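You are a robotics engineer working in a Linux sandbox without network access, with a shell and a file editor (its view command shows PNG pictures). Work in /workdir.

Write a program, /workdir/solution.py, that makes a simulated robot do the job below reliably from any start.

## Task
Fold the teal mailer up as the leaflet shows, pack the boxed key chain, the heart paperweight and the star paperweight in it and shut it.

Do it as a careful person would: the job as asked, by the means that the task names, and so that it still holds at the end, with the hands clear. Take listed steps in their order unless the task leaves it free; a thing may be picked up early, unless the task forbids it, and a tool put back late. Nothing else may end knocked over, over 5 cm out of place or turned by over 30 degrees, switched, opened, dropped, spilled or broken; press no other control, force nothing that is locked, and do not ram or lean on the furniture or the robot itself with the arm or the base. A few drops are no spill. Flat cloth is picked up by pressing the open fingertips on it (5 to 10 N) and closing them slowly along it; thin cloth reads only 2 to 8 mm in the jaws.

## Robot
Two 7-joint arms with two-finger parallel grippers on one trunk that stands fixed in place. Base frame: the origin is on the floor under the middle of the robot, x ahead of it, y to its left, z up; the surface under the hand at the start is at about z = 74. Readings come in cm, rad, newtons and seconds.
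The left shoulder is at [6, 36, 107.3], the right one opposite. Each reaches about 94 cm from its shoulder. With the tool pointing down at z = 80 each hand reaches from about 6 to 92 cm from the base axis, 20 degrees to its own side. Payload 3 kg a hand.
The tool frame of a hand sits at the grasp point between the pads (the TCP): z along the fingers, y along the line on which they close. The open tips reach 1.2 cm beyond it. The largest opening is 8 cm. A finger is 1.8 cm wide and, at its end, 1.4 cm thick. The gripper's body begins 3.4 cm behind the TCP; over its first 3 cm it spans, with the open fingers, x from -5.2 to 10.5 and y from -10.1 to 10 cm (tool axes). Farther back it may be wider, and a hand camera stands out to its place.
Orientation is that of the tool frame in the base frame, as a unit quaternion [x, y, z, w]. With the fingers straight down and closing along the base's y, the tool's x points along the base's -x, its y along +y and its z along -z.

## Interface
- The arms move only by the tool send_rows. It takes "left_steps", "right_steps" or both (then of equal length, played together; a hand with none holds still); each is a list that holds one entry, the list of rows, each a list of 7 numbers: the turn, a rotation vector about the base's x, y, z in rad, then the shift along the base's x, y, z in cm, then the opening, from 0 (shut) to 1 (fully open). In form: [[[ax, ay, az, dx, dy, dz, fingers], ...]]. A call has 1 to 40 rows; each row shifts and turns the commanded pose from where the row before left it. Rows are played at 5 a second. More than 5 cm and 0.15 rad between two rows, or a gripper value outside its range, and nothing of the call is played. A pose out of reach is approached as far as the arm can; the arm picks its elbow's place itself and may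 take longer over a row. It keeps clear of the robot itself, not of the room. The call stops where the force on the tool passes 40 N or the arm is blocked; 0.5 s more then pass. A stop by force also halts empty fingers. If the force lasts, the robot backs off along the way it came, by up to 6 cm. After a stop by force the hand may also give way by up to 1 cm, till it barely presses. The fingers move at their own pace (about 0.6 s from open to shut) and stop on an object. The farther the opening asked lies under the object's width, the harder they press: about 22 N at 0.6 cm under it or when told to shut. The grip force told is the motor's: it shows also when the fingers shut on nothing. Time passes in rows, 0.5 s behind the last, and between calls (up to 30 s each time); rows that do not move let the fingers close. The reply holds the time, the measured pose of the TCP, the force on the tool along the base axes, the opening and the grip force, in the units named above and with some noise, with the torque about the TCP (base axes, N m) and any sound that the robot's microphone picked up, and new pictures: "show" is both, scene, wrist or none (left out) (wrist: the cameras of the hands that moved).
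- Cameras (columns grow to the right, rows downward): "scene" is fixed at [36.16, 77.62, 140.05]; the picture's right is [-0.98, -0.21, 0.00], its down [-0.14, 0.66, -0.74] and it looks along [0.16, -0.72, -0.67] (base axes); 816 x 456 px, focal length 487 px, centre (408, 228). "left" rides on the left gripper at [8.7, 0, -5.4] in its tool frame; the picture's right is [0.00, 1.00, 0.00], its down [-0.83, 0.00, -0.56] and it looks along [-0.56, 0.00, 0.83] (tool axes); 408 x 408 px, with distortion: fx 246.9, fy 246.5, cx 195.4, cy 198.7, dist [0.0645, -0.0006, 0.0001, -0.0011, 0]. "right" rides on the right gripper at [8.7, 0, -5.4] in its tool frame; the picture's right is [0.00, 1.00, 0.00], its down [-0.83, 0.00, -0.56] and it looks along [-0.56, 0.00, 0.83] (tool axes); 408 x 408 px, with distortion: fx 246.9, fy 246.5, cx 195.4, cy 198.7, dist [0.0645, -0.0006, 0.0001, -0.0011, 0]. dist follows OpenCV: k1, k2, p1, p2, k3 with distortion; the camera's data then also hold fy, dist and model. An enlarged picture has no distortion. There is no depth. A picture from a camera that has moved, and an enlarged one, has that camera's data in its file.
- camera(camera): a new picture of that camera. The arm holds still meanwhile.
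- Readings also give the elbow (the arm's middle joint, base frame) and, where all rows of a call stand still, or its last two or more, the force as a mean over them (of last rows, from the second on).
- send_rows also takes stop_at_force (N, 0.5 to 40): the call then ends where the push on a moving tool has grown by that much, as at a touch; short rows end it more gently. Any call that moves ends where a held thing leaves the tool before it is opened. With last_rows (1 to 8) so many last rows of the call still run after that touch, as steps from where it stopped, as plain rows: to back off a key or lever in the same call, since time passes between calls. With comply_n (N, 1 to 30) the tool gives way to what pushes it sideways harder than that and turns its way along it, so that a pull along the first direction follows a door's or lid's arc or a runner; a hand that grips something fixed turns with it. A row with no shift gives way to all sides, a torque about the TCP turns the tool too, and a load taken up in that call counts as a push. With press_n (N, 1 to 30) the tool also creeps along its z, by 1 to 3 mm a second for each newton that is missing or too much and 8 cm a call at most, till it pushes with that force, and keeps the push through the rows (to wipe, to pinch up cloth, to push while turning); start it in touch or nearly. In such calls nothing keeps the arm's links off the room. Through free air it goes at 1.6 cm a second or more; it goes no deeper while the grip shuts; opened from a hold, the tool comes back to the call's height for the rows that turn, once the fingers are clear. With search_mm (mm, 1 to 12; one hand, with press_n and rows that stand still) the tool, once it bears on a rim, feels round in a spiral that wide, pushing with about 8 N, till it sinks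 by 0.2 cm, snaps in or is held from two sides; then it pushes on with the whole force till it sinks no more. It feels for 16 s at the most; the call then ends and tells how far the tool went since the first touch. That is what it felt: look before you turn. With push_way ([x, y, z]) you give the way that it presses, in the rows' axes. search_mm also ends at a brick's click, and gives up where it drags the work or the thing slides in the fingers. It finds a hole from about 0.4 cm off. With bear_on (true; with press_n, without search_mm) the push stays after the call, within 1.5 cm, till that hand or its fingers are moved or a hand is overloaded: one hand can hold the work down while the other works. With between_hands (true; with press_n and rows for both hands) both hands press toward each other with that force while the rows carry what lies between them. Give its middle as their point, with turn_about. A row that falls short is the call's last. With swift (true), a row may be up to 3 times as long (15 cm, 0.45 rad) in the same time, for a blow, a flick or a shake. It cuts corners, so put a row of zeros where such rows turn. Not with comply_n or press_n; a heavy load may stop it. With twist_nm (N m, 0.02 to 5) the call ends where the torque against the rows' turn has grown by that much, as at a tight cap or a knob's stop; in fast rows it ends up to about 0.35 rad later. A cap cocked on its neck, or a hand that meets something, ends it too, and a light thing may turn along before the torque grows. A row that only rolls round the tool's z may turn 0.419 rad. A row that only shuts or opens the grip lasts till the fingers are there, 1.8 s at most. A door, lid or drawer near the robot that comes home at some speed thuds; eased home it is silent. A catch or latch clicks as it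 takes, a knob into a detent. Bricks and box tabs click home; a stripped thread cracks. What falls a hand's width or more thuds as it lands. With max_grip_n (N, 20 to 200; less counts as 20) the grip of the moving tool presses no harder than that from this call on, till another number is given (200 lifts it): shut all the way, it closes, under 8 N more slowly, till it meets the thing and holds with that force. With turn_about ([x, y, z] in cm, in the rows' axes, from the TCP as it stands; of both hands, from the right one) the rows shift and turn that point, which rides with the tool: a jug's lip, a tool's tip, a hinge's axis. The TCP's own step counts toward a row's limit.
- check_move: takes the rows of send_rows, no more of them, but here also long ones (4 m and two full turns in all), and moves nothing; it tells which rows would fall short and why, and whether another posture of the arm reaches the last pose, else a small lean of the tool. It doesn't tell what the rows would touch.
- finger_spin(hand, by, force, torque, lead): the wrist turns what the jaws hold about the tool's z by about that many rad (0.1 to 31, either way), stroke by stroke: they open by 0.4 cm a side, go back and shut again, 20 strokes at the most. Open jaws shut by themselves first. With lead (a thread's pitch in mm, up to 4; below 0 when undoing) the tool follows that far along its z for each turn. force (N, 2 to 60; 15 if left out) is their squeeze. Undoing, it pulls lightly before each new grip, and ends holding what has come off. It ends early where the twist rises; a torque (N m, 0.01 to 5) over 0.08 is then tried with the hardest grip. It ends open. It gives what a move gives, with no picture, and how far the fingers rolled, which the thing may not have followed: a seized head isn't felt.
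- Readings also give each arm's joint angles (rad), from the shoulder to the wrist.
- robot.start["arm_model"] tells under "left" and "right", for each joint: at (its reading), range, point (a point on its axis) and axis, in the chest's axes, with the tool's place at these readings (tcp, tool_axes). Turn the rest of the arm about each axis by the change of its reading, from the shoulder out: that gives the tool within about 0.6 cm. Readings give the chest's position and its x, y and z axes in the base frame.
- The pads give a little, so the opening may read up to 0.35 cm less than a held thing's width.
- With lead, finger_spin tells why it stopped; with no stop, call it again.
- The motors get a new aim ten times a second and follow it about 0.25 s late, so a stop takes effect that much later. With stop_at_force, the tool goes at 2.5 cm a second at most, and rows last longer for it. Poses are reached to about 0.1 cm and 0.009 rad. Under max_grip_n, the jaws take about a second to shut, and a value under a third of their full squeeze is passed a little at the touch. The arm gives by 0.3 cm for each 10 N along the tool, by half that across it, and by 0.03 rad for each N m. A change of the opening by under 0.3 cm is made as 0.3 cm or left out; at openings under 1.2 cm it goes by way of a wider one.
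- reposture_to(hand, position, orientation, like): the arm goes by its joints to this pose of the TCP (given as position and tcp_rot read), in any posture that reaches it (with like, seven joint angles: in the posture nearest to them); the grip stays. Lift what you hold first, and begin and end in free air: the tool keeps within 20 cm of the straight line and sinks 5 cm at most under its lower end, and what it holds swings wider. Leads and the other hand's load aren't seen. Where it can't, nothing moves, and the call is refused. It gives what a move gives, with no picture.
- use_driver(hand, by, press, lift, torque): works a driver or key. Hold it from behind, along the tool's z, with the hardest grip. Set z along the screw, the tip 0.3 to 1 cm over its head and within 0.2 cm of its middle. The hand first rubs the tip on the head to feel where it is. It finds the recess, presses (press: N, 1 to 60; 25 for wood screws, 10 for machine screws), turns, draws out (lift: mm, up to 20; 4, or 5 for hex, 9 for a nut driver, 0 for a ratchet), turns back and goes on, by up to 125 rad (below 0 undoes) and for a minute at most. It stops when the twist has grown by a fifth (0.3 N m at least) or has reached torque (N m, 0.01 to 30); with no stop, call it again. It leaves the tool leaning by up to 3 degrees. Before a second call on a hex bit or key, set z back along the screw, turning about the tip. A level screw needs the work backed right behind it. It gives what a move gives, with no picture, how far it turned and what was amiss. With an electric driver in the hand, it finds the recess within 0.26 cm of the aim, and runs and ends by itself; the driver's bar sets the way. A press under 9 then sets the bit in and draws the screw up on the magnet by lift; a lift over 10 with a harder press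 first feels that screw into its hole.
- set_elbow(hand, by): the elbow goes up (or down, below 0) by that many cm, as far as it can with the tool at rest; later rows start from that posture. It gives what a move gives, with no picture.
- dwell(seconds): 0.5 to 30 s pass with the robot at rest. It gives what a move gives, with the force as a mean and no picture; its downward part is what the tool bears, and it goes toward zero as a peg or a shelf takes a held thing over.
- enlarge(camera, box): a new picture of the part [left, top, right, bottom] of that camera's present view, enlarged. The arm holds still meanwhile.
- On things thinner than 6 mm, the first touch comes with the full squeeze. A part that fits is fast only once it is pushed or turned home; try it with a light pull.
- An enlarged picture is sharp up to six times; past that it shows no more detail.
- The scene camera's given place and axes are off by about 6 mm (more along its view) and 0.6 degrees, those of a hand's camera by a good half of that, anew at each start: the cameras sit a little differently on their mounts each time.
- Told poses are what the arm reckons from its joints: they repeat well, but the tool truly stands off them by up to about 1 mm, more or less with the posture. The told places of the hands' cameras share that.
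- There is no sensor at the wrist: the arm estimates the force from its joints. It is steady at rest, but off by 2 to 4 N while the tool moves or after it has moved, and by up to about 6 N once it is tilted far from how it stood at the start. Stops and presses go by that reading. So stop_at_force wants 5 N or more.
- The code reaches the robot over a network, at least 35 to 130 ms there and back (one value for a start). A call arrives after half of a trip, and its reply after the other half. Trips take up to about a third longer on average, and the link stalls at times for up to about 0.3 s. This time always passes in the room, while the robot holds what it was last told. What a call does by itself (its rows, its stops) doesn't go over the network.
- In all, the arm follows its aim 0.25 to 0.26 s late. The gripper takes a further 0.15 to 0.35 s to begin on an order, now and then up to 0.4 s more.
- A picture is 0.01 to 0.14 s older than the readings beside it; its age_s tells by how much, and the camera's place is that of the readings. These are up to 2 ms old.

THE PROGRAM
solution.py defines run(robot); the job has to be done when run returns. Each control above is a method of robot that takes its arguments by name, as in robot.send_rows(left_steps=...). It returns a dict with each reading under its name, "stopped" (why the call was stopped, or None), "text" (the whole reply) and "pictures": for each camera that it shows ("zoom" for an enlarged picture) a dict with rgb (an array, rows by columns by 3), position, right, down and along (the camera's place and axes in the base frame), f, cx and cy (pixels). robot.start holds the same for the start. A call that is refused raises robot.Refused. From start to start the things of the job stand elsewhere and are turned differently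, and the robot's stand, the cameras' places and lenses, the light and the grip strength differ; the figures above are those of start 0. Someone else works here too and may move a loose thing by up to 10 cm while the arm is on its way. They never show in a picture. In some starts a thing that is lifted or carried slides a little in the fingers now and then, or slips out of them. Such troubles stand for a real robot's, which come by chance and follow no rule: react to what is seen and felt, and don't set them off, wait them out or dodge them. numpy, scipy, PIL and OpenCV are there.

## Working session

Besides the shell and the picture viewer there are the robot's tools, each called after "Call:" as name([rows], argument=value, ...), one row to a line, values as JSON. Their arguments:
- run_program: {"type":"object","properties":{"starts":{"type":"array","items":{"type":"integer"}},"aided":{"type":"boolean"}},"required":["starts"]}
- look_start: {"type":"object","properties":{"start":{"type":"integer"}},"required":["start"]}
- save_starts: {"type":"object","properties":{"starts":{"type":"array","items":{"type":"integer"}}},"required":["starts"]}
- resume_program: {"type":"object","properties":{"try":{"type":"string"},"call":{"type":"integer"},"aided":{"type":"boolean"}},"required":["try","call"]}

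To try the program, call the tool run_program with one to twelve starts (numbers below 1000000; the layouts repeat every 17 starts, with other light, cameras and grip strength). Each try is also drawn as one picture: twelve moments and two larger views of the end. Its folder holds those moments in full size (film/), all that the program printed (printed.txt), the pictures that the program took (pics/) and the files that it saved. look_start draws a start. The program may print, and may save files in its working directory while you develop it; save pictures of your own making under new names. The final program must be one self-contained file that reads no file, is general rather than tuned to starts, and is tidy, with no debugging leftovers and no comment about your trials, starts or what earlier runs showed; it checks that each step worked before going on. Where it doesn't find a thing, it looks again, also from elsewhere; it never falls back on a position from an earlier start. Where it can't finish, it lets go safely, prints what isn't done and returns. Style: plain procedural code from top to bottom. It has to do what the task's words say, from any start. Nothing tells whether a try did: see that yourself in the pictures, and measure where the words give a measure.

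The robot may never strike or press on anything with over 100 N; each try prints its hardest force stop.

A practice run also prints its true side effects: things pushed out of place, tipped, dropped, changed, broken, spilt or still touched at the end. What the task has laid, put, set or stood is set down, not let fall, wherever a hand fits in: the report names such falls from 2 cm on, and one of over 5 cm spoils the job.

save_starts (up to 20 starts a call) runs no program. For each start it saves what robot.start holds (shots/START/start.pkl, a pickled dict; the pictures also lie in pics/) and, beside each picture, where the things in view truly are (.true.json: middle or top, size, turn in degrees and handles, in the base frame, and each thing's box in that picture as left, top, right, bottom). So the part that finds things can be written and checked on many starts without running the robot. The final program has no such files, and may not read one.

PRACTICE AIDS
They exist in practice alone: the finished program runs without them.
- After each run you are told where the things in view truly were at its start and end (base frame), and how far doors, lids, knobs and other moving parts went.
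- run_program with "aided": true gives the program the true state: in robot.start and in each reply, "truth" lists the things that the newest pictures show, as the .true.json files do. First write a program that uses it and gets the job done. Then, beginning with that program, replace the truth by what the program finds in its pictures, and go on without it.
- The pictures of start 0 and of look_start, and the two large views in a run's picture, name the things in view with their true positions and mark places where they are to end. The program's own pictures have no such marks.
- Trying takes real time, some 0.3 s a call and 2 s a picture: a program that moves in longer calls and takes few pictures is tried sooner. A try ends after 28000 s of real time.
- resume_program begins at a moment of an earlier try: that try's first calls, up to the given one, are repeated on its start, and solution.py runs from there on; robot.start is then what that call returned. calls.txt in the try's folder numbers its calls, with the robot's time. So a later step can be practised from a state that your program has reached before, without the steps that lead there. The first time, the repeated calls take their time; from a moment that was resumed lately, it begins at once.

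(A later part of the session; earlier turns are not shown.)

```bash
cd /workdir/dev/v2; cat a_core.py b_see.py
```

```text
"""Fold the teal mailer, pack the three things in it and shut it.

Lengths are in cm and angles in degrees. Places are given in the mailer's frame: the origin is on the table under the
middle of its base, X runs along its length, Y toward the lid and Z up. A side is -1 (left) or 1 (right), for the hands
as well as for the mailer's parts; an end is -1 (front) or 1 (back).
"""
import re
from types import SimpleNamespace

import cv2
import numpy as np
from scipy.ndimage import map_coordinates
from scipy.optimize import least_squares
from scipy.spatial.transform import Rotation

LEFT, RIGHT = -1, 1
FRONT, BACK = -1, 1
HAND = {LEFT: 'left', RIGHT: 'right'}
X, Y, Z = np.eye(3)
TABLE = 74.0
RIGHT_SHOULDER = np.array([6, -36, 107.3])
HALF = 0.145  # half the card's thickness
WORK_PLACE, WORK_YAW = np.array([48.0, 10.0, TABLE]), -90.0  # where both hands reach all round the mailer

job = SimpleNamespace()


class Failed(Exception):
    """A step did not work."""


class Stopped(Failed):
    """A move was stopped by a force."""


# ---------------------------------------------------------------- geometry

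def vec(*parts):
    return np.array(parts, float)


def unit(v):
    return v / np.linalg.norm(v)


def sin(degrees):
    return np.sin(np.radians(degrees))


def cos(degrees):
    return np.cos(np.radians(degrees))


def wrap(degrees, period=360):
    return (degrees + period / 2) % period - period / 2


def turn(axis, degrees):
    return cv2.Rodrigues(unit(axis) * np.radians(degrees))[0]


def tool(along, camera):
    """Tool axes with the fingers pointing along one way and the camera on the given side."""
    z = unit(along)
    x = unit(camera - z * (z @ camera))
    return np.column_stack([x, np.cross(z, x), z])


def between(keys, count):
    """Evenly spaced values from key to key, without the first key."""
    keys = np.array(keys, float)
    return [a + (b - a) * k / count for a, b in zip(keys, keys[1:]) for k in range(1, count + 1)]


# ---------------------------------------------------------------- motion

def note(reply):
    job.reading.update(reply)
    job.heard += reply['text'].count('click')
    watch(reply)  # dev
    return reply


def measured(side):
    name = HAND[side]
    return vec(*job.reading[name + '_position']), Rotation.from_quat(job.reading[name + '_tcp_rot']).as_matrix()


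def width(side):
    return job.reading[HAND[side] + '_grip_width']


def aim_of(side):
    """The commanded pose of a hand in the mailer's frame."""
    place, axes, _ = job.aim[side]
    frame = turn(Z, job.yaw)
    return frame.T @ (place - job.origin), frame.T @ axes


def base_step(side, place=None, axes=None, opening=None, pace=4.0, rows=1):
    """A way of one leg, given in the base frame; pace is in cm a row, and what is left out stays as it is."""
    return [{side: (place, axes, opening, pace, rows)}]


def step(side, place=None, axes=None, opening=None, pace=4.0, rows=1):
    """A way of one leg, given in the mailer's frame."""
    frame = turn(Z, job.yaw)
    return base_step(side, None if place is None else job.origin + frame @ place,
                     None if axes is None else frame @ axes, opening, pace, rows)


def through(leg, keys, count):
    """The way that a function of some values gives while they go from key to key."""
    return sum((leg(*values) for values in between(keys, count)), [])


def both(first, second):
    """Two ways played at the same time, leg by leg."""
    count = max(len(first), len(second))
    return [{**a, **b} for a, b in zip(first + [{}] * count, second + [{}] * count)][:count]


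def change_of(old, new):
    return np.concatenate([Rotation.from_matrix(new[1] @ old[1].T).as_rotvec(), new[0] - old[0]])


def aims_of(legs):
    """The aims of both hands (place, axes and opening) after each row of a way."""
    aims = [job.aim]
    for leg in legs:
        old, change, opening, count = aims[-1], {}, {}, 1
        for side in HAND:
            *new, pace, least = leg.get(side, (None, None, None, 1, 1))
            new = [a if b is None else b for a, b in zip(old[side], new)]
            change[side], opening[side] = change_of(old[side], new), new[2]
            count = max(count, least, int(np.ceil(max(np.linalg.norm(change[side][:3]) / 0.145, np.linalg.norm(change[side][3:]) / pace))))
        aims += [{side: (old[side][0] + change[side][3:] * part, cv2.Rodrigues(change[side][:3] * part)[0] @ old[side][1], opening[side])
                  for side in HAND} for part in np.arange(1, count + 1) / count]
    return aims[1:]


def move(legs, **options):
    """Play a way; it fails where a force stops it or a hand falls short. Card that snaps out of a pinch does not end it."""
    sides, aims = {side for leg in legs for side in leg}, aims_of(legs)
    while aims:
        call = [job.aim] + aims[:int(np.ceil(len(aims) / np.ceil(len(aims) / 40)))]
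        steps = {HAND[side] + '_steps': [[[*map(float, change_of(old[side], new[side])), float(np.clip(new[side][2] / 8, 0, 1))]
                                          for old, new in zip(call, call[1:])]] for side in sides}
        stop = note(job.robot.send_rows(**steps, **options))['stopped']
        done = int(re.search(r'row (\d+)|$', stop or '').group(1) or len(call) - 1)
        job.aim = {side: (*measured(side), call[done][side][2]) for side in HAND} if stop else call[-1]
        if stop and 'left the tool' not in stop:
            raise Stopped(stop.split('(the')[0])
        if stop:
            return move([{side: (*aim[side], 4.0, 1) for side in HAND} for aim in aims[done - 1:]], **options)
        aims = aims[done:]
    for side in sides:
        if np.linalg.norm(measured(side)[0] - job.aim[side][0]) > 1.7:
            job.aim = {**job.aim, side: (*measured(side), job.aim[side][2])}
            raise Failed('the %s hand fell short of its aim' % HAND[side])


def need(condition, complaint):
    if not condition:
        raise Failed(complaint)


def back_off(side):
    """Let go, and draw the hand back along its fingers and up."""
    place, axes = measured(side)
    clear = place - axes[:, 2] * 5
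    move(base_step(side, place + Z * 0.2, axes, min(8, width(side) + 2), rows=3))
    move(base_step(side, clear, pace=1.5) + base_step(side, clear + Z * max(0, TABLE + 17 - clear[2])))


def retry(action, *arguments, hands, tries=3):
    """Do a step. Where it fails, the hands that work back off, the other one takes up its hold again and the step starts anew."""
    for _ in range(tries - 1):
        holds = {side: job.aim[side] for side in HAND if side not in hands}
        try:
            return action(*arguments)
        except Failed as failure:
            print('trying again, as', failure); tell('RETRY')
            for side in hands:
                back_off(side)
            for side, aim in holds.items():
                move(base_step(side, *aim, pace=0.5))
    return action(*arguments)


# ---------------------------------------------------------------- seeing the mailer

def outline(corners, side=1, end=1):
    """Points about 0.8 cm apart round a polygon, mirrored to the given side and end."""
    corners = np.array(corners + corners[:1], float) * (side, end)
    points = [a + (b - a) * part for a, b in zip(corners, corners[1:])
              for part in np.linspace(0, 1, 1 + int(np.linalg.norm(b - a) / 0.8), endpoint=False)]
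    return np.column_stack([points, np.zeros(len(points))])


def symmetric(half):
    return half + [(-x, y) for x, y in half[::-1]]


def net():
    """The panels of the blank as it lies flat: parent, a point on the crease, the crease's axis and the outline."""
    ear = [(9.5, 13.35), (12.9, 13), (15.25, 11.65), (15.25, 6.9), (14.8, 6.4), (9.5, 6.4)]
    wing = [(8.68, 13.75), (9.5, 13.8), (11, 14.5), (12.2, 15.3), (13.5, 16.7), (15.05, 18.8), (15.05, 22.45), (8.68, 24.7)]
    notch = [(9.6, -6.15), (9.6, -13.5), (1.1, -13.5), (0.7, -12.7), (0.1, -12.4)]
    panels = {'base': (None, 0 * X, X, outline(symmetric([(9.82, -6.15), (9.82, 6.15)]))),
              'front': ('base', -6.15 * Y, -X, outline(symmetric(notch))),
              'back': ('base', 6.15 * Y, X, outline(symmetric([(9.6, 6.15), (9.6, 13.44)]))),
              'lid': ('back', 13.44 * Y, X, outline(symmetric([(8.68, 13.44), (8.68, 25.4)]))),
              'tuck': ('lid', 25.4 * Y, X, outline(symmetric([(8.2, 25.4), (8.2, 30.05), (7.6, 31.45), (6.2, 32.05)])))}
    for side in HAND:
        for name, parent, crease, corners, end in (
                ('front ear', 'front', 9.5, ear, FRONT), ('back ear', 'back', 9.5, ear, BACK), ('wing', 'lid', 8.68, wing, 1),
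                ('outer', 'base', 9.82, [(9.82, -6.28), (17.15, -6.28), (17.15, 6.28), (9.82, 6.28)], 1),
                ('top', ('outer', side), 17.15, [(17.15, -5.95), (17.8, -5.95), (17.8, 5.95), (17.15, 5.95)], 1),
                ('inner', ('top', side), 17.8, [(17.8, -5.85), (24.9, -5.55), (24.9, 5.55), (17.8, 5.85)], 1)):
            panels[name, side] = (parent, side * crease * X, -side * Y, outline(corners, side, end))
    return panels


PANELS = net()


def faces(origin, yaw, angle, eye):
    """For each panel, the outline of the face that is turned to the eye, in the base frame."""
    frames, outlines = {None: (turn(Z, yaw), origin + HALF * Z)}, []
    for name, (parent, crease, axis, points) in PANELS.items():
        axes, shift = frames[parent]
        folded = axes @ turn(axis, angle[name])
        frames[name] = folded, shift + (axes - folded) @ crease
        points = points @ folded.T + frames[name][1]
        outlines.append(points + folded[:, 2] * HALF * np.sign((eye - points[0]) @ folded[:, 2]))
    return outlines


def pixels(view, points, error=None):
    """Where points of the base frame lie in a picture; error is the turn and shift of the camera on its mount."""
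    error = job.camera_error[view.side] if error is None else error
    x, y, z = ((points - view.eye) @ view.axes @ cv2.Rodrigues(error[:3] / 50)[0] + error[3:]).T
    x, y = np.clip(x / np.maximum(z, 1), -2.5, 2.5), np.clip(y / np.maximum(z, 1), -2.5, 2.5)
    k1, k2, p1, p2, k3 = view.distortion
    r = x * x + y * y
    scale = 1 + r * (k1 + r * (k2 + r * k3))
    x, y = x * scale + 2 * p1 * x * y + p2 * (r + 2 * x * x), y * scale + p1 * (r + 2 * y * y) + 2 * p2 * x * y
    return np.column_stack([x, y]) * view.focal + view.centre


def painted(shape, polygons):
    mask = np.zeros(shape, np.uint8)
    for polygon in polygons:
        cv2.fillPoly(mask, [np.round(polygon * 16).astype(np.int32)], 1, shift=4)
    return mask


def sample(image, points, outside=0):
    return map_coordinates(image, points.T[::-1], order=1, cval=outside)


def hands_in(view):
    """The part of a picture that the hands may cover."""
    polygons = []
    for side in HAND:
        place, axes = measured(side)
        pad = width(side) / 2
        blocks = [((-1.2, 1.2), (way * (pad - 0.3), way * (pad + thick)), length)
                  for way in (-1, 1) for thick, length in ((1.7, (-1, 1.5)), (3, (-3.4, -1)))]
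        if side != view.side:
            blocks += [((-3.5, 3.5), (-10.5, 10.5), (-10, -3.2)), ((-5.5, 10.8), (-2.6, 2.6), (-10, -4.2)),
                       ((-5, 5), (-5, 5), (-28, -10))]
        for block in blocks:
            corners = place + np.stack(np.meshgrid(*block), -1).reshape(-1, 3) @ axes.T
            if ((corners - view.eye) @ view.axes[:, 2]).max() > 1:
                polygons.append(cv2.convexHull(pixels(view, corners).astype(np.float32))[:, 0])
    return painted(view.teal.shape, polygons) > 0


def take_picture(side):
    picture = note(job.robot.camera(camera=HAND[side]))['pictures'][HAND[side]]
    view = SimpleNamespace(side=side, eye=vec(*picture['position']), distortion=picture['dist'],
                           axes=np.column_stack([picture[name] for name in ('right', 'down', 'along')]),
                           focal=vec(picture['f'], picture['fy']), centre=vec(picture['cx'], picture['cy']))
    view.rgb = cv2.GaussianBlur(picture['rgb'].astype(np.float32), (0, 0), 0.7)
    red, green, blue = np.moveaxis(view.rgb, -1, 0)
    teal = ((green - red > 0.2 * (green + red) + 2) & (green > 0.7 * blue)).astype(np.uint8)
    view.teal = cv2.morphologyEx(teal, cv2.MORPH_CLOSE, np.ones((3, 3)))
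    inside, outside = (cv2.distanceTransform(mask, cv2.DIST_L2, cv2.DIST_MASK_PRECISE) for mask in (view.teal, 1 - view.teal))
    view.off_edge = np.where(view.teal, 0.5 - inside, outside - 0.5)
    view.seen = (~hands_in(view) | (view.off_edge < -3)).astype(np.float32)
    view.vote = view.seen * (2.0 * view.teal - 1)
    keep_view(view, picture)  # dev
    return view


def from_above(view, image, height, cell):
    """A picture redrawn as a map of the level at that height; a cell's column and row give its x and y."""
    x, y = np.meshgrid(np.arange(0, 100, cell), np.arange(-70, 70, cell))
    where = pixels(view, np.column_stack([x.ravel(), y.ravel(), np.full(x.size, TABLE + height)]))
    return cv2.remap(image, where.reshape(*x.shape, 2).astype(np.float32), None, cv2.INTER_LINEAR)


def search_mailer(view, radius):
    """Try the mailer, folded as far as it is, at every turn and every place within the radius; tells how well the best one fits."""
    votes = from_above(view, view.vote, 0, 1)
    near = cv2.circle(np.zeros(votes.shape), (int(job.origin[0]), int(job.origin[1]) + 70), radius, 1, -1)
    for _ in range(2):
        best, origin = -np.inf, job.origin
        for yaw in range(-180, 180, 4):
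            rays = [face - view.eye for face in faces(origin, yaw, job.angle, view.eye)]
            shape = painted((91, 91), [(view.eye - origin + ray * (TABLE - view.eye[2]) / ray[:, 2:])[:, :2] + 45 for ray in rays])
            match = near * cv2.filter2D(votes, -1, shape / np.float32(shape.sum()), borderType=cv2.BORDER_CONSTANT)
            if match.max() > best:
                best, (row, column) = match.max(), np.unravel_index(match.argmax(), match.shape)
                job.origin, job.yaw = vec(column, row - 70, TABLE), yaw
    return best


def rim_points(view, outlines):
    """Tells for each point of the outlines whether it is in sight and on the mailer's silhouette."""
    polygons = [pixels(view, points) for points in outlines]
    mask, on_rim = painted(view.teal.shape, polygons).astype(np.float32), []
    for polygon in polygons:
        along = np.roll(polygon, -1, 0) - np.roll(polygon, 1, 0)
        across = 3 * along[:, ::-1] * (1, -1) / (np.linalg.norm(along, axis=1, keepdims=True) + 1e-6)
        free = np.minimum(sample(mask, polygon + across, 1), sample(mask, polygon - across, 1)) == 0
        on_rim.append(free & (sample(view.seen, polygon + across) + sample(view.seen, polygon - across) > 1.9))
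    return np.concatenate(on_rim)


def fit_mailer(views, creases=(), calibrate=False):
    """Fit the mailer's place, its turn and the given creases to the teal silhouettes; tells how much of the rim then fits."""
    expected = vec(*job.origin[:2], job.yaw, *(job.angle[name] for name in creases), *job.camera_error[LEFT], *job.camera_error[RIGHT])
    count = len(expected) if calibrate else 3 + len(creases)
    spread = vec(3, 3, 8, *[15] * len(creases), *[1.5] * 12)[:count]

    def adopt(values):
        values = np.concatenate([values, expected[count:]])
        job.origin, job.yaw = vec(*values[:2], TABLE), values[2]
        job.angle.update(zip(creases, values[3:]))
        job.camera_error = {LEFT: values[-12:-6], RIGHT: values[-6:]}

    def outlines(view):
        return faces(job.origin, job.yaw, job.angle, view.eye)

    def misses(values):
        adopt(values)
        gaps = [sample(view.off_edge, pixels(view, np.vstack(outlines(view))[rim]), 9) for view, rim in zip(views, rims)]
        return np.concatenate(gaps + [(values - expected[:count]) / spread])

    values = expected[:count]
    for scale in (8, 4, 2, 1):
        rims = [rim_points(view, outlines(view)) for view in views]
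        values = least_squares(misses, values, loss='cauchy', f_scale=scale, x_scale=spread, max_nfev=12).x
        gaps = misses(values)[:-count]
    return np.mean(np.abs(gaps) < 2.5) if len(gaps) > 40 else 0
```

```bash
cd /workdir/dev/v2; cat c_look.py d_walls.py
```

```text
def aside(side):
    return base_step(side, vec(42, 10 - side * 48, TABLE + 34), tool(-Z, -X), 8)


def blank_middle():
    return job.origin + turn(Z, job.yaw) @ (9 * Y)


def find_mailer(radius=30):
    """Look for the mailer from high above, and from other places if it is not seen."""
    origin = job.origin
    for x, y in ((40, 12), (46, 28), (46, -6)):
        move(base_step(LEFT, vec(x, y, TABLE + 44), tool(-Z, -X), 8))
        view, job.origin = take_picture(LEFT), origin
        if search_mailer(view, radius) > 0.3 and fit_mailer([view]) > 0.3:
            seen(1, ())  # dev
            return view
    job.origin = origin
    raise Failed('the mailer was not found')


def survey():
    """Find the flat blank and, from several views of it, how the hands' cameras sit on their mounts."""
    move(aside(RIGHT))
    views = [find_mailer(45)]
    middle = blank_middle()
    for side, bearing, height in ((LEFT, 100, 30), (LEFT, 230, 14), (RIGHT, 180, 36), (RIGHT, 265, 26), (RIGHT, 215, 12)):
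        way = vec(cos(bearing), sin(bearing), 0)
        move((aside(LEFT) if side != views[-1].side else []) + base_step(side, middle + way * 11 + Z * height, tool(-Z, way)))
        views.append(take_picture(side))
    need(fit_mailer(views, calibrate=True) > 0.85, 'the views of the blank do not agree')
    job.blank_place = vec(np.clip(middle[0] - 9, 41, WORK_PLACE[0]), *WORK_PLACE[1:])
    job.parking_x = np.clip(middle[0] - 10, 44, 50)
    tell('survey', 0)


def hover(side):
    return step(side, vec(side * 18, -3, 17), turn(Y, side * 15) @ tool(-Z, -Y))


def lookout(side, out=15):
    toward = unit(vec(-side * out, 26, 0))
    return step(side, vec(side * out, -2, 27), tool(0.27 * toward - Z, -toward), 8)


def measure(side, *creases, held=False):
    """Take a picture and fit the mailer to it. A held mailer can only have slid along the wall that is pinched."""
    origin, yaw = job.origin, job.yaw
    view = take_picture(side)
    quality = fit_mailer([view], creases)
    seen(quality, creases)  # dev
    need(quality > 0.5, 'the mailer is not as expected')
    if held:
        shift = turn(Z, -yaw) @ (job.origin - origin)
        need(abs(shift[1]) < 1.5 and abs(job.yaw - yaw) < 6, 'the mailer has slipped in the hand that holds it')
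        job.origin, job.yaw = origin + turn(Z, yaw) @ X * shift[0], yaw
    return view


def look(side, *creases, held=True, out=15):
    move(lookout(side, out))
    return measure(side, *creases, held=held)


# ---------------------------------------------------------------- the things to pack

# the outline about its middle, with the jaws along y; the turn after which that grip repeats; the width in the jaws
THINGS = {'boxed key chain': (symmetric([(4.1, -2.7), (4.1, 2.7)]), 180, 5.1),
          'heart paperweight': (symmetric([(0.1, -2.55), (1, -1.9), (2, -0.9), (2.5, 0.1), (2.55, 0.9), (2.2, 1.5), (1.2, 1.9), (0.1, 1.5)]), 180, 4.25),
          'star paperweight': ([(radius * sin(36 * k), radius * cos(36 * k)) for k, radius in enumerate([2.7, 1.6] * 5)], 36, 4.25)}
THING_HEIGHT, GRIP_HEIGHT, CELL = 1.5, 1.9, 0.2


def find_things(view):
    """The middle and turn of each thing that is wholly in a picture. The tops of all three are bluer than the wood."""
    red, green, blue = np.moveaxis(np.log(view.rgb + 8), -1, 0)
    blueness, redness = blue - 0.77 * green - 0.23 * red, red - green
    clear = (view.seen > 0) & (view.off_edge > 1.5)
    wood = clear & (np.abs(blueness - np.percentile(blueness[clear], 25)) < 0.06)
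    odd = (blueness - np.median(blueness[wood]) > 0.085) & clear
    odd, seen, redness = (from_above(view, image.astype(np.float32), THING_HEIGHT, CELL)
                          for image in (odd, view.seen, redness - np.median(redness[wood])))
    odd = cv2.morphologyEx((odd > 0.5).astype(np.uint8), cv2.MORPH_OPEN, np.ones((3, 3)))
    seen, found = cv2.erode(seen, np.ones((3, 3))), {}
    for contour in cv2.findContours(odd, cv2.RETR_EXTERNAL, cv2.CHAIN_APPROX_NONE)[0]:
        moments, rim = cv2.moments(contour), contour[:, 0]
        area = moments['m00'] * CELL ** 2
        if not 6 < area < 60 or sample(seen, rim).mean() < 0.9:
            continue
        centre = vec(moments['m10'], moments['m01']) / moments['m00']
        middle = vec(*(centre * CELL - (0, 70)), TABLE)
        if np.linalg.norm((middle - view.eye)[:2]) > 1.25 * (view.eye[2] - TABLE):
            continue
        name = list(THINGS)[0 if area > 29 else 1 if cv2.getRectSubPix(redness, (7, 7), tuple(centre)).mean() > -0.12 else 2]
        blob = painted((71, 71), [rim - centre + 35])
        for yaw in range(0, 360, 3):
            shape = painted((71, 71), [np.array(THINGS[name][0]) @ turn(Z, yaw)[:2, :2].T / CELL + 35])
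            match = (shape & blob).sum() / (shape | blob).sum()
            if match > found.get(name, (0.72,))[0]:
                found[name] = match, middle, yaw
    things_seen(found)  # dev
    return {name: pose for name, (_, *pose) in found.items()}


def over_things(place, height):
    """The right hand's camera over a place of the table."""
    return base_step(RIGHT, vec(max(place[0] - 1, 38), place[1], TABLE + height), tool(-Z - 0.3 * X, -X), 8)


def reach_down(place, yaw, opening=None, pace=4.0):
    """The right hand points down at a place. Close to the shoulder it leans, as the elbow bends no further."""
    wrist = place + Z * 21 - RIGHT_SHOULDER
    lack = np.sqrt(max(22.5 ** 2 - wrist[2] ** 2, 0)) + 8.8 - np.linalg.norm(wrist[:2])
    lean = turn(np.cross(Z, wrist), 2.8 * max(lack, 0))
    return base_step(RIGHT, place, lean @ turn(Z, yaw) @ tool(-Z, -X), opening, pace)


def seek(name):
    """Look for a thing where it was last seen, then over the rest of the table."""
    last = [(job.things[name][0], 22)] if name in job.things else []
    for place, height in last + [(vec(44, -22), 36), (vec(50, -48), 32), (vec(62, -16), 34), (vec(40, 0), 36), (vec(58, 4), 36)]:
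        move(over_things(place, height))
        found = find_things(take_picture(RIGHT))
        job.things.update(found)
        if name in found:
            return found[name]
    raise Failed('the %s was not found' % name)


def holds(name):
    return abs(width(RIGHT) - THINGS[name][2]) < 0.5


def pick(name):
    """Go over the thing, take a last look from close by, grip it and lift it a little."""
    _, period, size = THINGS[name]
    middle, yaw = job.things[name]
    yaw = wrap(yaw, period)
    move(reach_down(middle + Z * 9, yaw, 8))
    found = find_things(take_picture(RIGHT))
    job.things.update(found)
    need(name in found and np.linalg.norm(found[name][0] - middle) < 4, 'the %s is not where it was' % name)
    middle, yaw = found[name][0], yaw + wrap(found[name][1] - yaw, period)
    move(reach_down(middle + Z * 3.6, yaw, size + 2.6, 2))
    move(reach_down(middle + Z * GRIP_HEIGHT, yaw, pace=0.5), stop_at_force=12)
    move(base_step(RIGHT, opening=size - 2, rows=5)); tell('gripped', 0)
    need(holds(name), 'the %s is not in the jaws' % name)
    move(reach_down(middle + Z * 4.4, yaw, pace=1.5))


def lower(leg):
    """Lower a thing till it is there or bears on something."""
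    try:
        move(leg, stop_at_force=10)
    except Stopped:
        tell('touched')
        pass


def set_down(name, spot):
    """Carry the thing in the right hand low over the table to a spot and set it down."""
    move(reach_down(spot + Z * 4.4, 0))
    held = holds(name); tell('carried', 0)
    lower(reach_down(spot + Z * (GRIP_HEIGHT + 0.05), 0, pace=0.5))
    move(base_step(RIGHT, opening=width(RIGHT) + 2, rows=4) + reach_down(spot + Z * 9, 0))
    need(held, 'the %s has slipped from the jaws' % name)
    job.things[name] = spot, 0


def park(name):
    """Put a thing on a free spot out of the way of the folding, unless it lies there already."""
    if seek(name)[0][1] < -33:
        return
    pick(name)
    others = [middle for other, (middle, _) in job.things.items() if other != name]
    spots = [vec(job.parking_x + x, y, TABLE) for x in (0, 10) for y in (-36, -46, -56)]
    set_down(name, next(spot for spot in spots if all(np.linalg.norm(spot - other) > 9 for other in others)))


def clear_table():
    for name in THINGS:
        if name not in job.things:
            seek(name)
    for name in sorted(THINGS, key=lambda name: job.things[name][0][1]):
        retry(park, name, hands=[RIGHT], tries=5)
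    move(aside(RIGHT)); tell('cleared', 0)


# ---------------------------------------------------------------- turning the blank

def lid_frame(wall, lid):
    """A point on the lid's crease and the lid's axes: across it, along it and its inner normal."""
    return vec(0, 6.15 + 7.29 * cos(wall), HALF + 7.29 * sin(wall)), turn(X, wall + lid)


def push_round(change, gap):
    """Push an edge of a side wall with the shut fingertips, which turns the flat blank about a point beyond its middle."""
    def pivot(side):
        return vec(-side * 11.5, 6.3, 0)

    def swung(point, side, angle):
        return pivot(side) + turn(Z, angle) @ (point - pivot(side))

    def edge(side, off=0):
        return vec(side * 19.5, -side * np.sign(change) * (7.7 + off), 1.2 + gap)

    def drawback(side):
        """How far the blank's middle ends from its place, and how far the finger strays from the table's free part."""
        middle, *finger = (job.origin + turn(Z, job.yaw) @ point - job.blank_place
                           for point in (swung(9 * Y, side, change), edge(side), swung(edge(side), side, change)))
        return np.linalg.norm(middle - 7 * X) + sum(3 * max(0, abs(x - 10) - 18) for x, _, _ in finger)

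    side = min(HAND, key=drawback)
    touch, ready = edge(side), edge(side, 1.6)
    move(step(LEFT, ready + Z * 5, opening=0) + step(LEFT, ready + Z * 1.2, pace=1.5) + step(LEFT, ready + Z * 0.5, pace=0.3))
    for place, pace in [(ready, 0.15)] + [(swung(touch, side, angle), 0.8) for angle in np.linspace(0, change, 6)]:
        sag = job.aim[LEFT][0][2] - measured(LEFT)[0][2]
        move(step(LEFT, place + Z * sag, pace=pace))
    move(step(LEFT, swung(ready, side, change) + Z * 0.5, pace=1) + step(LEFT, swung(ready, side, change) + Z * 5)); tell('pushed')


def turn_blank():
    """Turn the blank till its lid points about away from the robot. The fingertips have to pass just over the table."""
    gap = 0.16
    find_mailer()
    for _ in range(12):
        yaw, change = job.yaw, np.clip(wrap(WORK_YAW - job.yaw), -40, 40)
        if abs(change) < 22:
            return
        try:
            push_round(change, gap)
        except Stopped:
            tell('push stopped')
            back_off(LEFT)
            gap, yaw = gap + 0.05, yaw + 180
        find_mailer()
        if abs(wrap(job.yaw - yaw)) < 8:
            gap -= 0.05
    raise Failed('the blank could not be turned')


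def wing_pinch(wall, lid, wing):
    """The pose of a pinch on the left wing's tip."""
    origin, axes = lid_frame(wall, lid)
    out = axes @ vec(-cos(wing), 0, sin(wing))
    return origin + axes @ vec(-8.68, 7.2, 0) + out * 6.07, tool(-out, -axes[:, 1])


def prise_wing():
    """Squeeze the left wing against a fingertip that stands on the lid, and tilt the hand: the crease takes a set."""
    gap, axes = 5.77, turn(Y, -1.6) @ tool(-Z, -Y)
    touch = vec(gap / 2 - 14.85, 20.6, HALF + 1.185)
    pressed = touch - Z * 0.65
    move(step(LEFT, touch + Z * 3, axes, gap + 1.4) + step(LEFT, touch + Z * 0.7, pace=1.5) + step(LEFT, touch, pace=0.25, rows=4))
    move(step(LEFT, opening=gap, rows=2))
    move(step(LEFT, pressed, pace=0.3))
    move(step(LEFT, opening=gap - 0.42, rows=2))
    pivot = pressed + turn(Y, -1.6) @ vec(width(LEFT) / 2 + 1.4, 0, -1.2)

    def tilted(angle, lift=0):
        place = pivot + turn(Y, angle) @ (pressed - pivot) + Z * (lift - 0.15 * min(1, angle / 10))
        return step(LEFT, place, turn(Y, angle) @ axes, pace=0.3 if lift else 4)

    move(through(tilted, [[0], [35]], 12) + step(LEFT, rows=3) + tilted(35, 0.85))
    move(step(LEFT, opening=gap + 1.5, rows=3) + step(LEFT, aim_of(LEFT)[0] + Z * 4, pace=1.5))


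def hook_wing():
    """Slip a finger under the raised wing and pinch it."""
    angle = job.angle['wing', LEFT]
    edge = vec(-8.68 - 6.37 * cos(angle), 20.6, 6.37 * sin(angle))
    place, axes = wing_pinch(0, 0, 57)
    along, under = -axes[:, 2], vec(-sin(57), 0, -cos(57))
    depth = min(1.5, (edge[2] - 0.2 - 1.4 * cos(57)) / sin(57))
    ready = edge + along * (1.2 - depth) - under * 1.35
    move(step(LEFT, ready + vec(-3, 0, 4), axes, 3) + step(LEFT, ready - X * 1.5, pace=1.5) + step(LEFT, ready, pace=0.8, rows=3))
    move(step(LEFT, ready - under * 0.6, opening=0, rows=4) + step(LEFT, place, pace=0.7) + step(LEFT, *wing_pinch(0, 0, 65)))
    job.angle['wing', LEFT] = 65; tell('hook')
    need(width(LEFT) > 0.12, 'the wing is not in the jaws')


def drag(hand, origin):
    """The hand that pinches the mailer brings it square before the robot, turning it about the blank's middle."""
    place, axes = aim_of(hand)
    start, goal = job.origin + turn(Z, job.yaw) @ (9 * Y), origin + turn(Z, WORK_YAW) @ (9 * Y)
    change = wrap(WORK_YAW - job.yaw)

    def leg(part):
        frame = turn(Z, job.yaw + change * part)
        return base_step(hand, start + (goal - start) * part + frame @ (place - 9 * Y), frame @ axes, pace=2.5)

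    move(through(leg, [[0], [1]], 4))
    job.origin, job.yaw = origin, WORK_YAW


def take_wing():
    """Get the left wing in the left hand and drag the blank to its place by it."""
    wing = 'wing', LEFT
    turn_blank()
    for _ in range(5):
        move(step(LEFT, vec(-12, 20, 17), tool(-Z, -Y), 8))
        measure(LEFT, wing)
        if job.angle[wing] > 18:
            break
        prise_wing(); tell('prise')
        job.angle[wing] = job.angle[wing] / 2 + 14
    need(job.angle[wing] > 12, 'the wing does not stay raised')
    hook_wing()
    drag(LEFT, job.blank_place); tell('drag')
    look(RIGHT, wing, held=False)


# ---------------------------------------------------------------- the front and back wall

def crease_front():
    """The hand on the wing lifts the blank, so that the other one can take the front wall and fold it far over."""
    def pinch(angle):
        out = vec(0, -cos(angle), sin(angle))
        return vec(-2.8, -6.15, HALF) + out * 6.5, tool(-out - X * 0.25 * (angle - 52) / 70, X)

    def press(angle, lean=0):
        edge = vec(-2.8, -6.15, HALF) + turn(X, -angle) @ vec(0, -5.5, -HALF)
        return step(RIGHT, edge + turn(X, -lean) @ vec(0, 1.5, 1.38), turn(X, -lean) @ tool(-Z - X * 0.25, X), 3, pace=1)

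    place, axes = aim_of(LEFT)
    along, under = vec(0, -cos(52), sin(52)), vec(0, -sin(52), -cos(52))
    ready = vec(-2.8, -13.5, 3.6) - along - under * 1.9
    move(both(step(LEFT, place + Z * 3.4, turn(X, -5) @ axes, pace=1), step(RIGHT, ready + vec(0, -3.5, 5), pinch(52)[1], 4)))
    move(step(RIGHT, ready - Y * 3, pace=2) + step(RIGHT, ready, pace=1) + step(LEFT, place, axes, pace=1)); tell('lowered')
    move(step(RIGHT, ready - under * 0.5 + Y * 0.7, opening=0, rows=4) + step(RIGHT, *pinch(52), pace=0.7)); tell('pinched')
    need(width(RIGHT) > 0.12, 'the front wall is not in the jaws')
    move(through(lambda angle: step(RIGHT, *pinch(angle)), [[52], [122]], 8))
    move(press(122, 32) + step(RIGHT, rows=2) + through(press, [(122, 32), (140, 0)], 5))
    for angle in (146, 152, 157, 162, 166):
        move(press(angle))
    move(step(RIGHT, rows=30)); tell('held')
    move(through(press, [[166], [88]], 8) + step(RIGHT, vec(0, -5, 12)))
    job.angle.update({'front': 90, ('front ear', LEFT): -32, ('front ear', RIGHT): -32})


def hold_front(side, wall, out=6.4):
    """Pinch the front wall, out cm from its middle, and press the mailer on the table."""
    place = vec(side * out, -6.15 - 6.3 * cos(wall), 6.5)
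    axes = turn(X, 90 - wall) @ turn(Y, side * (16.4 + 1.5 * out)) @ tool(-Z, side * X)
    move(step(side, place + vec(side * 2, 0, 6), axes, 5) + step(side, place, pace=2) + step(side, opening=0, rows=4)
         + step(side, place - Z * 0.45, pace=0.25))
    job.angle['front'] = wall; tell('holds')
    need(0.12 < width(side) < 0.5, 'the front wall is not in the jaws')


def release_front(side):
    place = aim_of(side)[0] + Z * 0.45
    move(step(side, place, pace=0.25) + step(side, opening=3, rows=4) + step(side, place + vec(side * 1.5, 0, 6)) + hover(side))


def fold_back():
    """Raise the back wall by the wing and bend it well over, so that it stays up."""
    def leg(wall, lid, wing):
        place, axes = wing_pinch(wall, lid, wing)
        return step(LEFT, place - Z * 0.1, axes, pace=1.8)

    move(step(LEFT, opening=1.5, rows=4))
    measure(LEFT, ('wing', LEFT), held=True)
    move(step(LEFT, *wing_pinch(0, 0, 65), pace=0.5) + step(LEFT, opening=0, rows=4)); tell('regrip')
    move(through(leg, [(0, 0, 65), (35, 0, 50), (75, -3, 30), (95, -40, 30), (115, -72, 30), (138, -100, 30)], 5) + step(LEFT, rows=15)); tell('138')
    need(width(LEFT) > 0.12, 'the wing has slipped from the jaws')
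    move(through(leg, [(138, -100, 30), (110, -76, 30), (80, -45, 33)], 5))
    place, axes = aim_of(LEFT)
    move(step(LEFT, opening=4, rows=3) + step(LEFT, place - axes[:, 2] * 5) + hover(LEFT)); tell('free')
    job.angle.update({'back': 64, 'lid': -47, ('wing', LEFT): 33})


def raise_walls():
    retry(take_wing, hands=[LEFT, RIGHT], tries=4)
    crease_front()
    hold_front(RIGHT, 87, -3)
    fold_back()
    look(LEFT, 'back', 'lid', ('wing', LEFT), ('front ear', LEFT), ('back ear', LEFT), out=23)
    need(job.angle['back'] > 50, 'the back wall does not stay up')
    move(step(RIGHT, aim_of(RIGHT)[0] + Z * 0.45, pace=0.3))
    drag(RIGHT, WORK_PLACE)
    move(step(RIGHT, opening=3, rows=4) + step(RIGHT, aim_of(RIGHT)[0] + Z * 4))
    hold_front(RIGHT, 87)
    look(LEFT, 'back', 'lid', out=18)
```

```bash
cd /workdir/dev/v2; cat e_sides.py f_lid.py g_run.py z_dev.py build.sh
```

```text
# ---------------------------------------------------------------- the ears and the side walls

def fold_front_ear(side):
    """Push the ear round with the shut fingers, far past square, so that it stays in."""
    axes = turn(Y, side * 12) @ tool(-Z, -Y)

    def behind(angle):
        out, normal = vec(side * cos(angle), sin(angle), 0), vec(side * sin(angle), -cos(angle), 0)
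        return vec(side * 9.5, -6.15, 5.45) + out * 3.9 + normal * (HALF + np.abs(normal @ axes) @ (0.9, 1.5, 0))

    def push(angle):
        return step(side, behind(angle), axes, pace=2)

    move(hover(side) + step(side, behind(-62) + vec(side * 6, -2, 5), axes, 0) + step(side, behind(-62) - Y * 1.5, pace=2))
    move(through(push, [[-62], [162]], 12) + step(side, rows=12)); tell('ear in')
    move(through(push, [[162], [85]], 4) + step(side, vec(side * 16, -1, 10))); tell('ear free')
    job.angle['front ear', side] = 90


def back_hand(side, x, y, opening, pace=1.5, z=3.8):
    """From the side, with the jaws across the back wall; y is where the front finger's pad is."""
    axes = turn(X, -2.5) @ turn(Y, side * 60) @ tool(-Z, -side * X)
    return step(side, vec(side * x, y + opening / 2 + 0.3, z), axes, opening, pace)


def hold_back(side):
    """Push the back ear round with the front finger and pinch it on the back wall, which then stands square."""
    sag = cos(job.angle['back'])
    behind, high = max(10.5, 7.6 + 7 * sag), 3.8 + 2.8 * sag
    move(back_hand(side, 22, behind, 0, 4, 9) + back_hand(side, 19, behind, 0, 3) + back_hand(side, 15.2, behind, 0))
    move(back_hand(side, 15.2, 7, 0, z=(high + 3.8) / 2) + back_hand(side, 14, 4, 0, z=high))
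    move(back_hand(side, 12.4, 2.8, 6.5, 0.5, high) + step(side, rows=2) + back_hand(side, 9.5, 2.8, 6.5, 1, high)); tell('ear round')
    move(back_hand(side, 7.9, 3.6, 5.5, 1))
    move(back_hand(side, 7.9, 6, 0, 0.4) + step(side, rows=10) + back_hand(side, 7.9, 6, 0, 0.2, 3.35))
    job.angle.update({'back': 87, 'lid': -52, ('back ear', side): 172}); tell('ear squeezed')
    need(0.4 < width(side) < 0.8, 'the back wall and its ear are not in the jaws')


def release_back(side):
    move(back_hand(side, 7.9, 4, 4, 0.5) + back_hand(side, 12.5, 3, 6, 2) + back_hand(side, 19, 3, 6, 4, 8) + hover(side))
    job.angle['back ear', side] = 104


def side_hand(side, x, z, lean, offset, y=-0.5):
    """Jaws along the box's length, leaning outward; (x, z) is on the fingertips' line, offset cm outward of its middle."""
    tilt = turn(Y, side * lean)
    return vec(side * x, y, z) + tilt @ vec(-side * offset, 0, 1.2), tilt @ tool(-Z, -Y)


def raise_side(side, end):
    """The other hand, on the front or back wall, tips the box, so that a finger gets under the side's end and can swing it up."""
    other = -side
    place, axes = aim_of(other)

    def tipped(angle):
        edge, tilt = vec(0, -end * 6.3, 0), turn(X, end * angle)
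        return step(other, edge + tilt @ (place + Z * 0.5 - edge), tilt @ axes, pace=1.2)

    def under(angle, lean, y=-0.5):
        return side_hand(side, 9.82 + 14.9 * cos(angle) - 2.2 * sin(lean), HALF + 14.9 * sin(angle) - 2.2 * cos(lean), lean, 3.25, y)

    def swing(*pose):
        return step(side, *under(*pose), pace=2.5)

    ready, leaning = under(11, 30, end * 2.7)
    move(step(side, ready + vec(side * 3.5, 0, 6), leaning, 6.5))
    move(both(tipped(0) + tipped(12) + tipped(24), step(side, ready + side * X * 3, pace=2))); tell('lifted')
    move(step(side, ready + side * X * 0.4, pace=1))
    move(step(side, *under(18, 30, end * 2.7), pace=0.6) + both(swing(22, 30, end * 3), tipped(12)) + tipped(0)
         + step(other, place, pace=0.25)); tell('down')
    move(through(swing, [(22, 30, end * 3), (55, 28, -0.5), (95, 0, -0.5)], 6) + step(side, rows=8)); tell('upright')
    last = under(45, 15)[0]
    move(through(swing, [(95, 0), (45, 15)], 4) + step(side, last + Z * 4) + step(side, last + vec(side * 9, 0, 4), opening=3.3)); tell('let go')
    job.angle['outer', side] = 45


def roll_side(side):
    """Bend the inner wall over with the inner finger while the outer finger backs the outer wall; squeeze and press its tabs home."""
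    def bend(x, z, lean):
        return step(side, *side_hand(side, x, z, lean, -3.05), pace=1.2)

    def straddle(z, opening):
        return step(side, *side_hand(side, 9.97, z, 0, max(opening, 0.94) / 2), opening, pace=0.3, rows=3)

    job.heard = 0
    move(bend(21, 9.5, 15) + bend(14, 11.5, 15) + bend(9.5, 11.8, 15))
    move(bend(7.3, 11.3, 17) + bend(6.5, 9.8, 20) + bend(6.5, 7.9, 20)); tell('180')
    move(bend(5.5, 7.6, 20) + bend(5.3, 5.8, 8))
    move(bend(5.3, 3.6, 0)); tell('down')
    move(straddle(3.4, 2) + straddle(3.4, 0.9) + step(side, rows=3)); tell('w 0.9')
    move(straddle(2.3, 0.9)); tell('pressed')
    move(straddle(2.6, 0.9) + step(side, opening=2.5, rows=4) + step(side, vec(side * 9.5, -0.5, 12), pace=2) + hover(side)); tell('off')
    job.angle.update({(name, side): 90 for name in ('outer', 'top', 'inner', 'front ear', 'back ear')})
    look(side, ('outer', side), 'lid', ('wing', side))
    need(job.angle['outer', side] > 82, 'the side wall does not stay up')


def fold_sides():
    fold_front_ear(LEFT)
    hold_back(LEFT)
    release_front(RIGHT)
    hold_back(RIGHT)
    release_back(LEFT)
    move(back_hand(RIGHT, 7.9, 6, 0, 0.2, 3.1))
    look(LEFT, 'lid', ('front ear', LEFT))
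    move(hover(LEFT))
    raise_side(LEFT, BACK)
    roll_side(LEFT)
    move(hover(LEFT))
    hold_front(LEFT, 88.5)
    release_back(RIGHT)
    look(RIGHT, 'lid', ('front ear', RIGHT))
    fold_front_ear(RIGHT)
    raise_side(RIGHT, FRONT)
    roll_side(RIGHT)


# ---------------------------------------------------------------- the lid

def fold_wing(side):
    """Break the wing's crease with a pinch, then squeeze the wing almost flat on the lid, so that it stays square."""
    origin, axes = lid_frame(88, job.angle['lid'] + job.angle['back'] - 84)
    start = job.angle['wing', side]

    def pinch(angle, away=0, opening=None):
        out = axes @ vec(side * cos(angle), 0, sin(angle))
        back = out * cos(30) + axes[:, 1] * sin(30)
        return step(side, origin + axes @ vec(side * 8.68, 7.2, 0) + out * 5.7 + back * away, tool(-back, -axes[:, 1]), opening, pace=2.5)

    def straddle(x, height, opening, pace=1.2):
        back = side * X * cos(12) + axes[:, 1] * sin(12)
        return step(side, origin + axes @ vec(side * x, 7.4, height - opening / 2) + back * 1.2, tool(-back, -axes[:, 1]), opening, pace)

    start = max(start, 8)
    move(hover(side) + pinch(start + 35, 7.3, 6) + pinch(start, 5.3) + pinch(start) + pinch(start, opening=0) + step(side, rows=4)); tell('wing pinched')
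    need(width(side) > 0.12, 'the wing is not in the jaws')
    move(through(pinch, [[start], [90]], 8) + step(side, rows=6))
    move(through(pinch, [[90], [55]], 3) + pinch(55, opening=3) + step(side, rows=3) + pinch(48, 4.3))
    move(straddle(17, 4.5, 6.5, 3) + straddle(14.5, 3.2, 6.5) + straddle(8, 3.2, 6.5))
    move(straddle(6.5, 3.2, 4, 0.5) + straddle(5.1, 2.4, 2.7, 0.6) + straddle(4.9, 1.05, 1.2, 0.3) + step(side, rows=15)); tell('wing squeezed')
    move(straddle(5.5, 3, 4, 0.5) + straddle(9.5, 3.5, 6) + straddle(15, 4.5, 6, 3) + hover(side)); tell('wing done')
    job.angle['wing', side] = 92


def on_tuck(lid, tuck, reach):
    """A point of the tuck's middle line, the way along the tuck and its outer normal."""
    origin, axes = lid_frame(88, lid)
    along, outer = (turn(X, 88 + lid + tuck) @ way for way in (Y, -Z))
    return origin + axes[:, 1] * 11.96 + along * reach, along, outer


def crease_tuck(side):
    """Pinch the tuck's edge and bend it over; the lid is left leaning back."""
    def hand(lid, tuck, opening=0, reach=5.7, shift=0, off=0):
        """Shift and off move and turn the hand toward the tuck's inner side."""
        place, along, outer = on_tuck(lid, tuck, reach)
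        back = turn(X, off) @ along * cos(27) + side * X * sin(27)
        return step(side, place + side * X * 1.2 - turn(X, off) @ outer * shift, tool(-back, -side * X), opening, pace=2)

    lid = job.angle['lid'] + job.angle['back'] - 88
    move(hover(side) + hand(lid + 22, 0, 7, 7.5, 0, -20 - lid) + hand(lid + 8, 0, 7, 7.5, 1, -6 - lid) + hand(lid, 0, 7, 5.4, 1, 2 - lid))
    move(through(hand, [(lid, 0, 7, 5.4, 2.3, 2 - lid), (-28, 0, 7, 5.5, 3.1, 12)], 4) + hand(-28, 0, off=8) + step(side, rows=4)); tell('tuck pinched')
    need(width(side) > 0.12, 'the tuck is not in the jaws')
    move(through(hand, [(-28, 8), (-48, 60), (-78, 122)], 5) + step(side, rows=12)); tell('tuck bent')
    move(through(hand, [(-78, 122), (-55, 68)], 5) + step(side, opening=3, rows=4) + hand(-52, 66, 3, 12)); tell('tuck free')
    job.angle.update({'lid': -55, 'tuck': 64})
    look(side, 'lid', 'tuck')
    need(job.angle['tuck'] > 50, 'the tuck does not stay bent')


def fold_flaps():
    fold_wing(RIGHT)
    hold_front(RIGHT, 88.5)
    release_front(LEFT)
    look(LEFT, 'lid', ('wing', LEFT), ('wing', RIGHT))
    fold_wing(LEFT)
    look(LEFT, 'lid')
    crease_tuck(LEFT)
    move(lookout(LEFT, 26))
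    release_front(RIGHT)


def in_mailer(place):
    x, y, _ = turn(Z, -job.yaw) @ (place - job.origin)
    return abs(x) < 8.5 and abs(y) < 5.5


def pack(name, x, y, z):
    """Set a thing down in the box; the hand leans, as it is longer than the box."""
    source, _ = seek(name)
    if in_mailer(source):
        return
    pick(name)
    axes = turn(Y, -np.sign(x) * 12) @ tool(-Z, -Y)
    try:
        move(step(RIGHT, vec(24, -1, 4.4), tool(-Z, -Y)))
        measure(LEFT, 'lid', 'tuck')
        need(holds(name), 'the %s has slipped from the jaws' % name)
    except Failed:
        set_down(name, source)
        find_mailer(16)
        raise
    move(step(RIGHT, vec(20, -1, 11.3)) + step(RIGHT, vec(x, y, 11.3), axes) + step(RIGHT, vec(x, y, z + 2.2), pace=2))
    lower(step(RIGHT, vec(x, y, z), pace=0.5)); tell('in')
    held = holds(name)
    move(step(RIGHT, opening=width(RIGHT) + 1.2, rows=4) + step(RIGHT, vec(x, y, 13), pace=2) + hover(RIGHT)); tell('packed')
    need(held, 'the %s has slipped from the jaws' % name)


def shut():
    """Swing the lid over from the side, straddle the corner of lid and tuck, lead the tuck in and press the lid home."""
    def hand(lid, on_lid, slant, opening, x=6.9, lean=90, pace=2.5):
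        """The back finger is on the lid, on_lid cm from the corner; the jaws' line makes the angle slant with the lid."""
        place, _, outer = on_tuck(lid, 0, -on_lid)
        across, apex = (turn(X, 88 + lid + slant) @ way for way in (Y, -Z))
        place = place + outer * HALF + across * opening / 2 + apex * 0.9 + X * x
        return step(RIGHT, place, turn(Y, lean - 90) @ tool(-X, apex), opening, pace)

    measure(LEFT, 'lid', 'tuck', ('wing', RIGHT))
    look(RIGHT, 'lid', 'tuck', ('wing', LEFT), held=False)
    move(hover(LEFT) + step(LEFT, vec(-18.5, 0, 13.6), turn(Y, -85) @ tool(-Z, X), 7))
    measure(RIGHT, 'lid', 'tuck')
    move(step(LEFT, vec(-10.5, 0, 9.2), turn(Y, -85) @ tool(-Z, X), pace=2) + step(LEFT, vec(-10.5, 0, 8.32), pace=0.2)); tell('holds')
    move(hover(RIGHT) + hand(-20, 3, 112, 0, 22, 50, 4) + hand(-75, 3, 167, 0, 16, 80, 4) + hand(-92, 3, 184, 0, 13, 82) + hand(-92, 3, 184, 0, 6.9, 82))
    move(hand(-70, 3, 162, 0) + through(hand, [(-70, 3, 162, 0), (-25, 2.5, 80, 0), (28, 1.8, 0, 0)], 4)); tell('28')
    move(hand(28, 1.8, 0, 5.1, pace=0.8) + step(RIGHT, rows=3))
    move(through(hand, [(28, 1.8, 0, 5.1), (30, 1.8, 47, 5.1), (42, 4.2, 62, 5.1)], 4)); tell('42')
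    move(through(hand, [(42, 4.2, 62, 5.1), (57, 4.3, 62, 5.1), (66, 5.1, 41, 5.1)], 4)); tell('66')
    move(through(hand, [(66, 5.1, 41, 5.1), (76, 3.6, 16, 5.1), (86, 3.4, 6, 5.1)], 4))
    move(hand(92.5, 3.4, -0.5, 5.1, 6.9, 82, 0.3) + step(RIGHT, rows=25)); tell('pressed')
    for side in (RIGHT, LEFT):
        place = aim_of(side)[0]
        move(step(side, place + Z * 3, pace=1) + step(side, place + vec(side * 9, 0, 6)) + hover(side))
    job.angle.update({'lid': 90, 'tuck': 90}); tell('shut')
    move(step(RIGHT, vec(21, 0, 15), tool(-X - Z, X), 8))
    measure(RIGHT, 'lid', 'tuck')
    need(job.angle['lid'] > 85, 'the lid does not stay shut')


def pack_all():
    for name, *place in (('boxed key chain', -3.6, 0.3, 3.5), ('heart paperweight', 2.8, -2.6, 3.5), ('star paperweight', 4.3, 2.1, 3.85)):
        retry(pack, name, *place, hands=[RIGHT], tries=5)
    move(step(RIGHT, vec(0, -1, 24), tool(-Z - 0.3 * Y, -Y), 8)); find_things(take_picture(RIGHT))  # dev


def begin(robot):
    job.robot, job.reading, job.heard, job.things = robot, dict(robot.start), 0, {}
    job.aim = {side: (*measured(side), width(side)) for side in HAND}
    job.origin, job.yaw, job.angle = WORK_PLACE, WORK_YAW, dict.fromkeys(PANELS, 0.0)
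    job.camera_error = {side: np.zeros(6) for side in HAND}


def run(robot):
    begin(robot)
    try:
        for stage in (survey, clear_table, raise_walls, fold_sides, fold_flaps, pack_all, shut)[:STAGES]:
            stage()
    except Failed as failure:
        print('not done:', failure); tell('FAILED')


import pickle
STAGES = 9
SHORT = {'front wall': 'F', 'back wall': 'B', 'lid': 'lid', 'tuck flap': 'tuck', 'front ear': 'fe', 'back ear': 'be', 'lid wing': 'w', 'outer wall': 'o', 'wall top': 't', 'inner wall': 'i'}
LONG = {'front': 'front wall', 'back': 'back wall', 'lid': 'lid', 'tuck': 'tuck flap', 'front ear': 'front ear', 'back ear': 'back ear', 'wing': 'lid wing', 'outer': 'outer wall', 'top': 'wall top', 'inner': 'inner wall'}
dev = SimpleNamespace(calls=0, truth={}, fresh={}, told={}, views=0)
is_sim = lambda: type(job.robot).__module__ == 'sim'
long_name = lambda n: LONG[n] if isinstance(n, str) else HAND[n[1]] + ' ' + LONG[n[0]]
short_name = lambda n: SHORT.get(n) or n[0] + SHORT[n.split(' ', 1)[1]]


def print(*a, **k):
    import builtins
    if is_sim() or type(job.robot).__name__ == 'Fake': return builtins.print(*a, **k)
    if str(a[0]).startswith(('not done', 'trying')): builtins.print('#%d' % dev.calls, *a)
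    with open('log.txt', 'a') as f: builtins.print(*a, file=f)


def watch(reply):
    dev.calls += 1
    text = ' / '.join(l[:200] for l in reply.get('text', '').split('\n') if l and 'joints allow' not in l and not l.startswith(('left_', 'right_', 'time_s', 'chest', 'taken', 'truth', 'stops so far')))
    if text: print('   ', text)
    if reply.get('pictures') or is_sim():
        dev.fresh = {t['name'].replace('teal mailer ', ''): t for t in reply.get('truth') or []}
        dev.truth.update(dev.fresh)


def keep_view(view, picture):
    if is_sim(): return
    dev.views += 1
    state = {k: v for k, v in vars(job).items() if k not in ('robot', 'reading')}
    reading = {k: v for k, v in job.reading.items() if k not in ('pictures', 'arm_model', 'text', 'truth')}
    picture = dict(picture, rgb=cv2.imencode('.png', picture['rgb'])[1])
    pickle.dump((view.side, picture, reading, state, dev.fresh, dev.calls), open('view%02d.pkl' % dev.views, 'wb'))


def offset():
    m = dev.truth.get('teal mailer')
    if not m: return ''
    d = turn(Z, -job.yaw) @ (vec(*m['centre']) - job.origin)
    return 'd %.1f,%.1f,%.1f %.0f/%d' % (*d, wrap(m['yaw'] - job.yaw), m.get('tilt', 0))


def seen(quality, creases):
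    true = lambda n: '%.0f' % dev.fresh[long_name(n)]['now'] if long_name(n) in dev.fresh else '?'
    print('  v%d q%.2f' % (dev.views, quality), offset() if 'teal mailer' in dev.fresh else 'at %.1f,%.1f %.1f' % (*job.origin[:2], job.yaw), ' '.join('%s%.0f/%s' % (short_name(long_name(n)), job.angle[n], true(n)) for n in creases))


def things_seen(found):
    def err(n, p, yaw):
        t = dev.fresh.get(n)
        return '%.1f,%.1f %.0f' % (*p[:2], yaw) if not t else 'e%.1f,%.1f %.0f' % (*(p[:2] - t['centre'][:2]), wrap(yaw - t['yaw'] - 90 * (n[0] == 'b'), THINGS[n][1]))
    print('  v%d' % dev.views, '; '.join('%s %.2f %s' % (n[:3], q, err(n, p, yaw)) for n, (q, p, yaw) in found.items()))


def tell(tag, picture=1, **view):
    if picture and not is_sim() and 'truth' in job.robot.start:
        note(job.robot.camera(camera='scene'))
    now = {short_name(n): t['now'] for n, t in dev.truth.items() if 'now' in t}
    ch = {n: a for n, a in now.items() if abs(a - dev.told.get(n, 0)) > 1.5}
    dev.told.update(ch)
    F = ' '.join('%s %s w%.2f' % (HAND[s][0].upper(), ','.join('%.0f' % f for f in turn(Z, -job.yaw) @ job.reading[HAND[s] + '_ft_force']), width(s)) for s in HAND)
    print('#%d' % dev.calls, '%3.0f %s: %s |' % (job.reading['time_s'], tag, offset()), ' '.join('%s%.0f' % x for x in ch.items()), '|', F, job.robot.report() if is_sim() else '')
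    if is_sim() and getattr(job.robot, 'film', False):
        job.robot.snap(tag, **{**job.robot.view, **view})
cd /workdir/dev/v2; cat [a-g]_*.py z_dev.py > /workdir/solution.py; [ -n "$1" ] && echo "$1" >> /workdir/solution.py; python -m py_compile /workdir/solution.py
```

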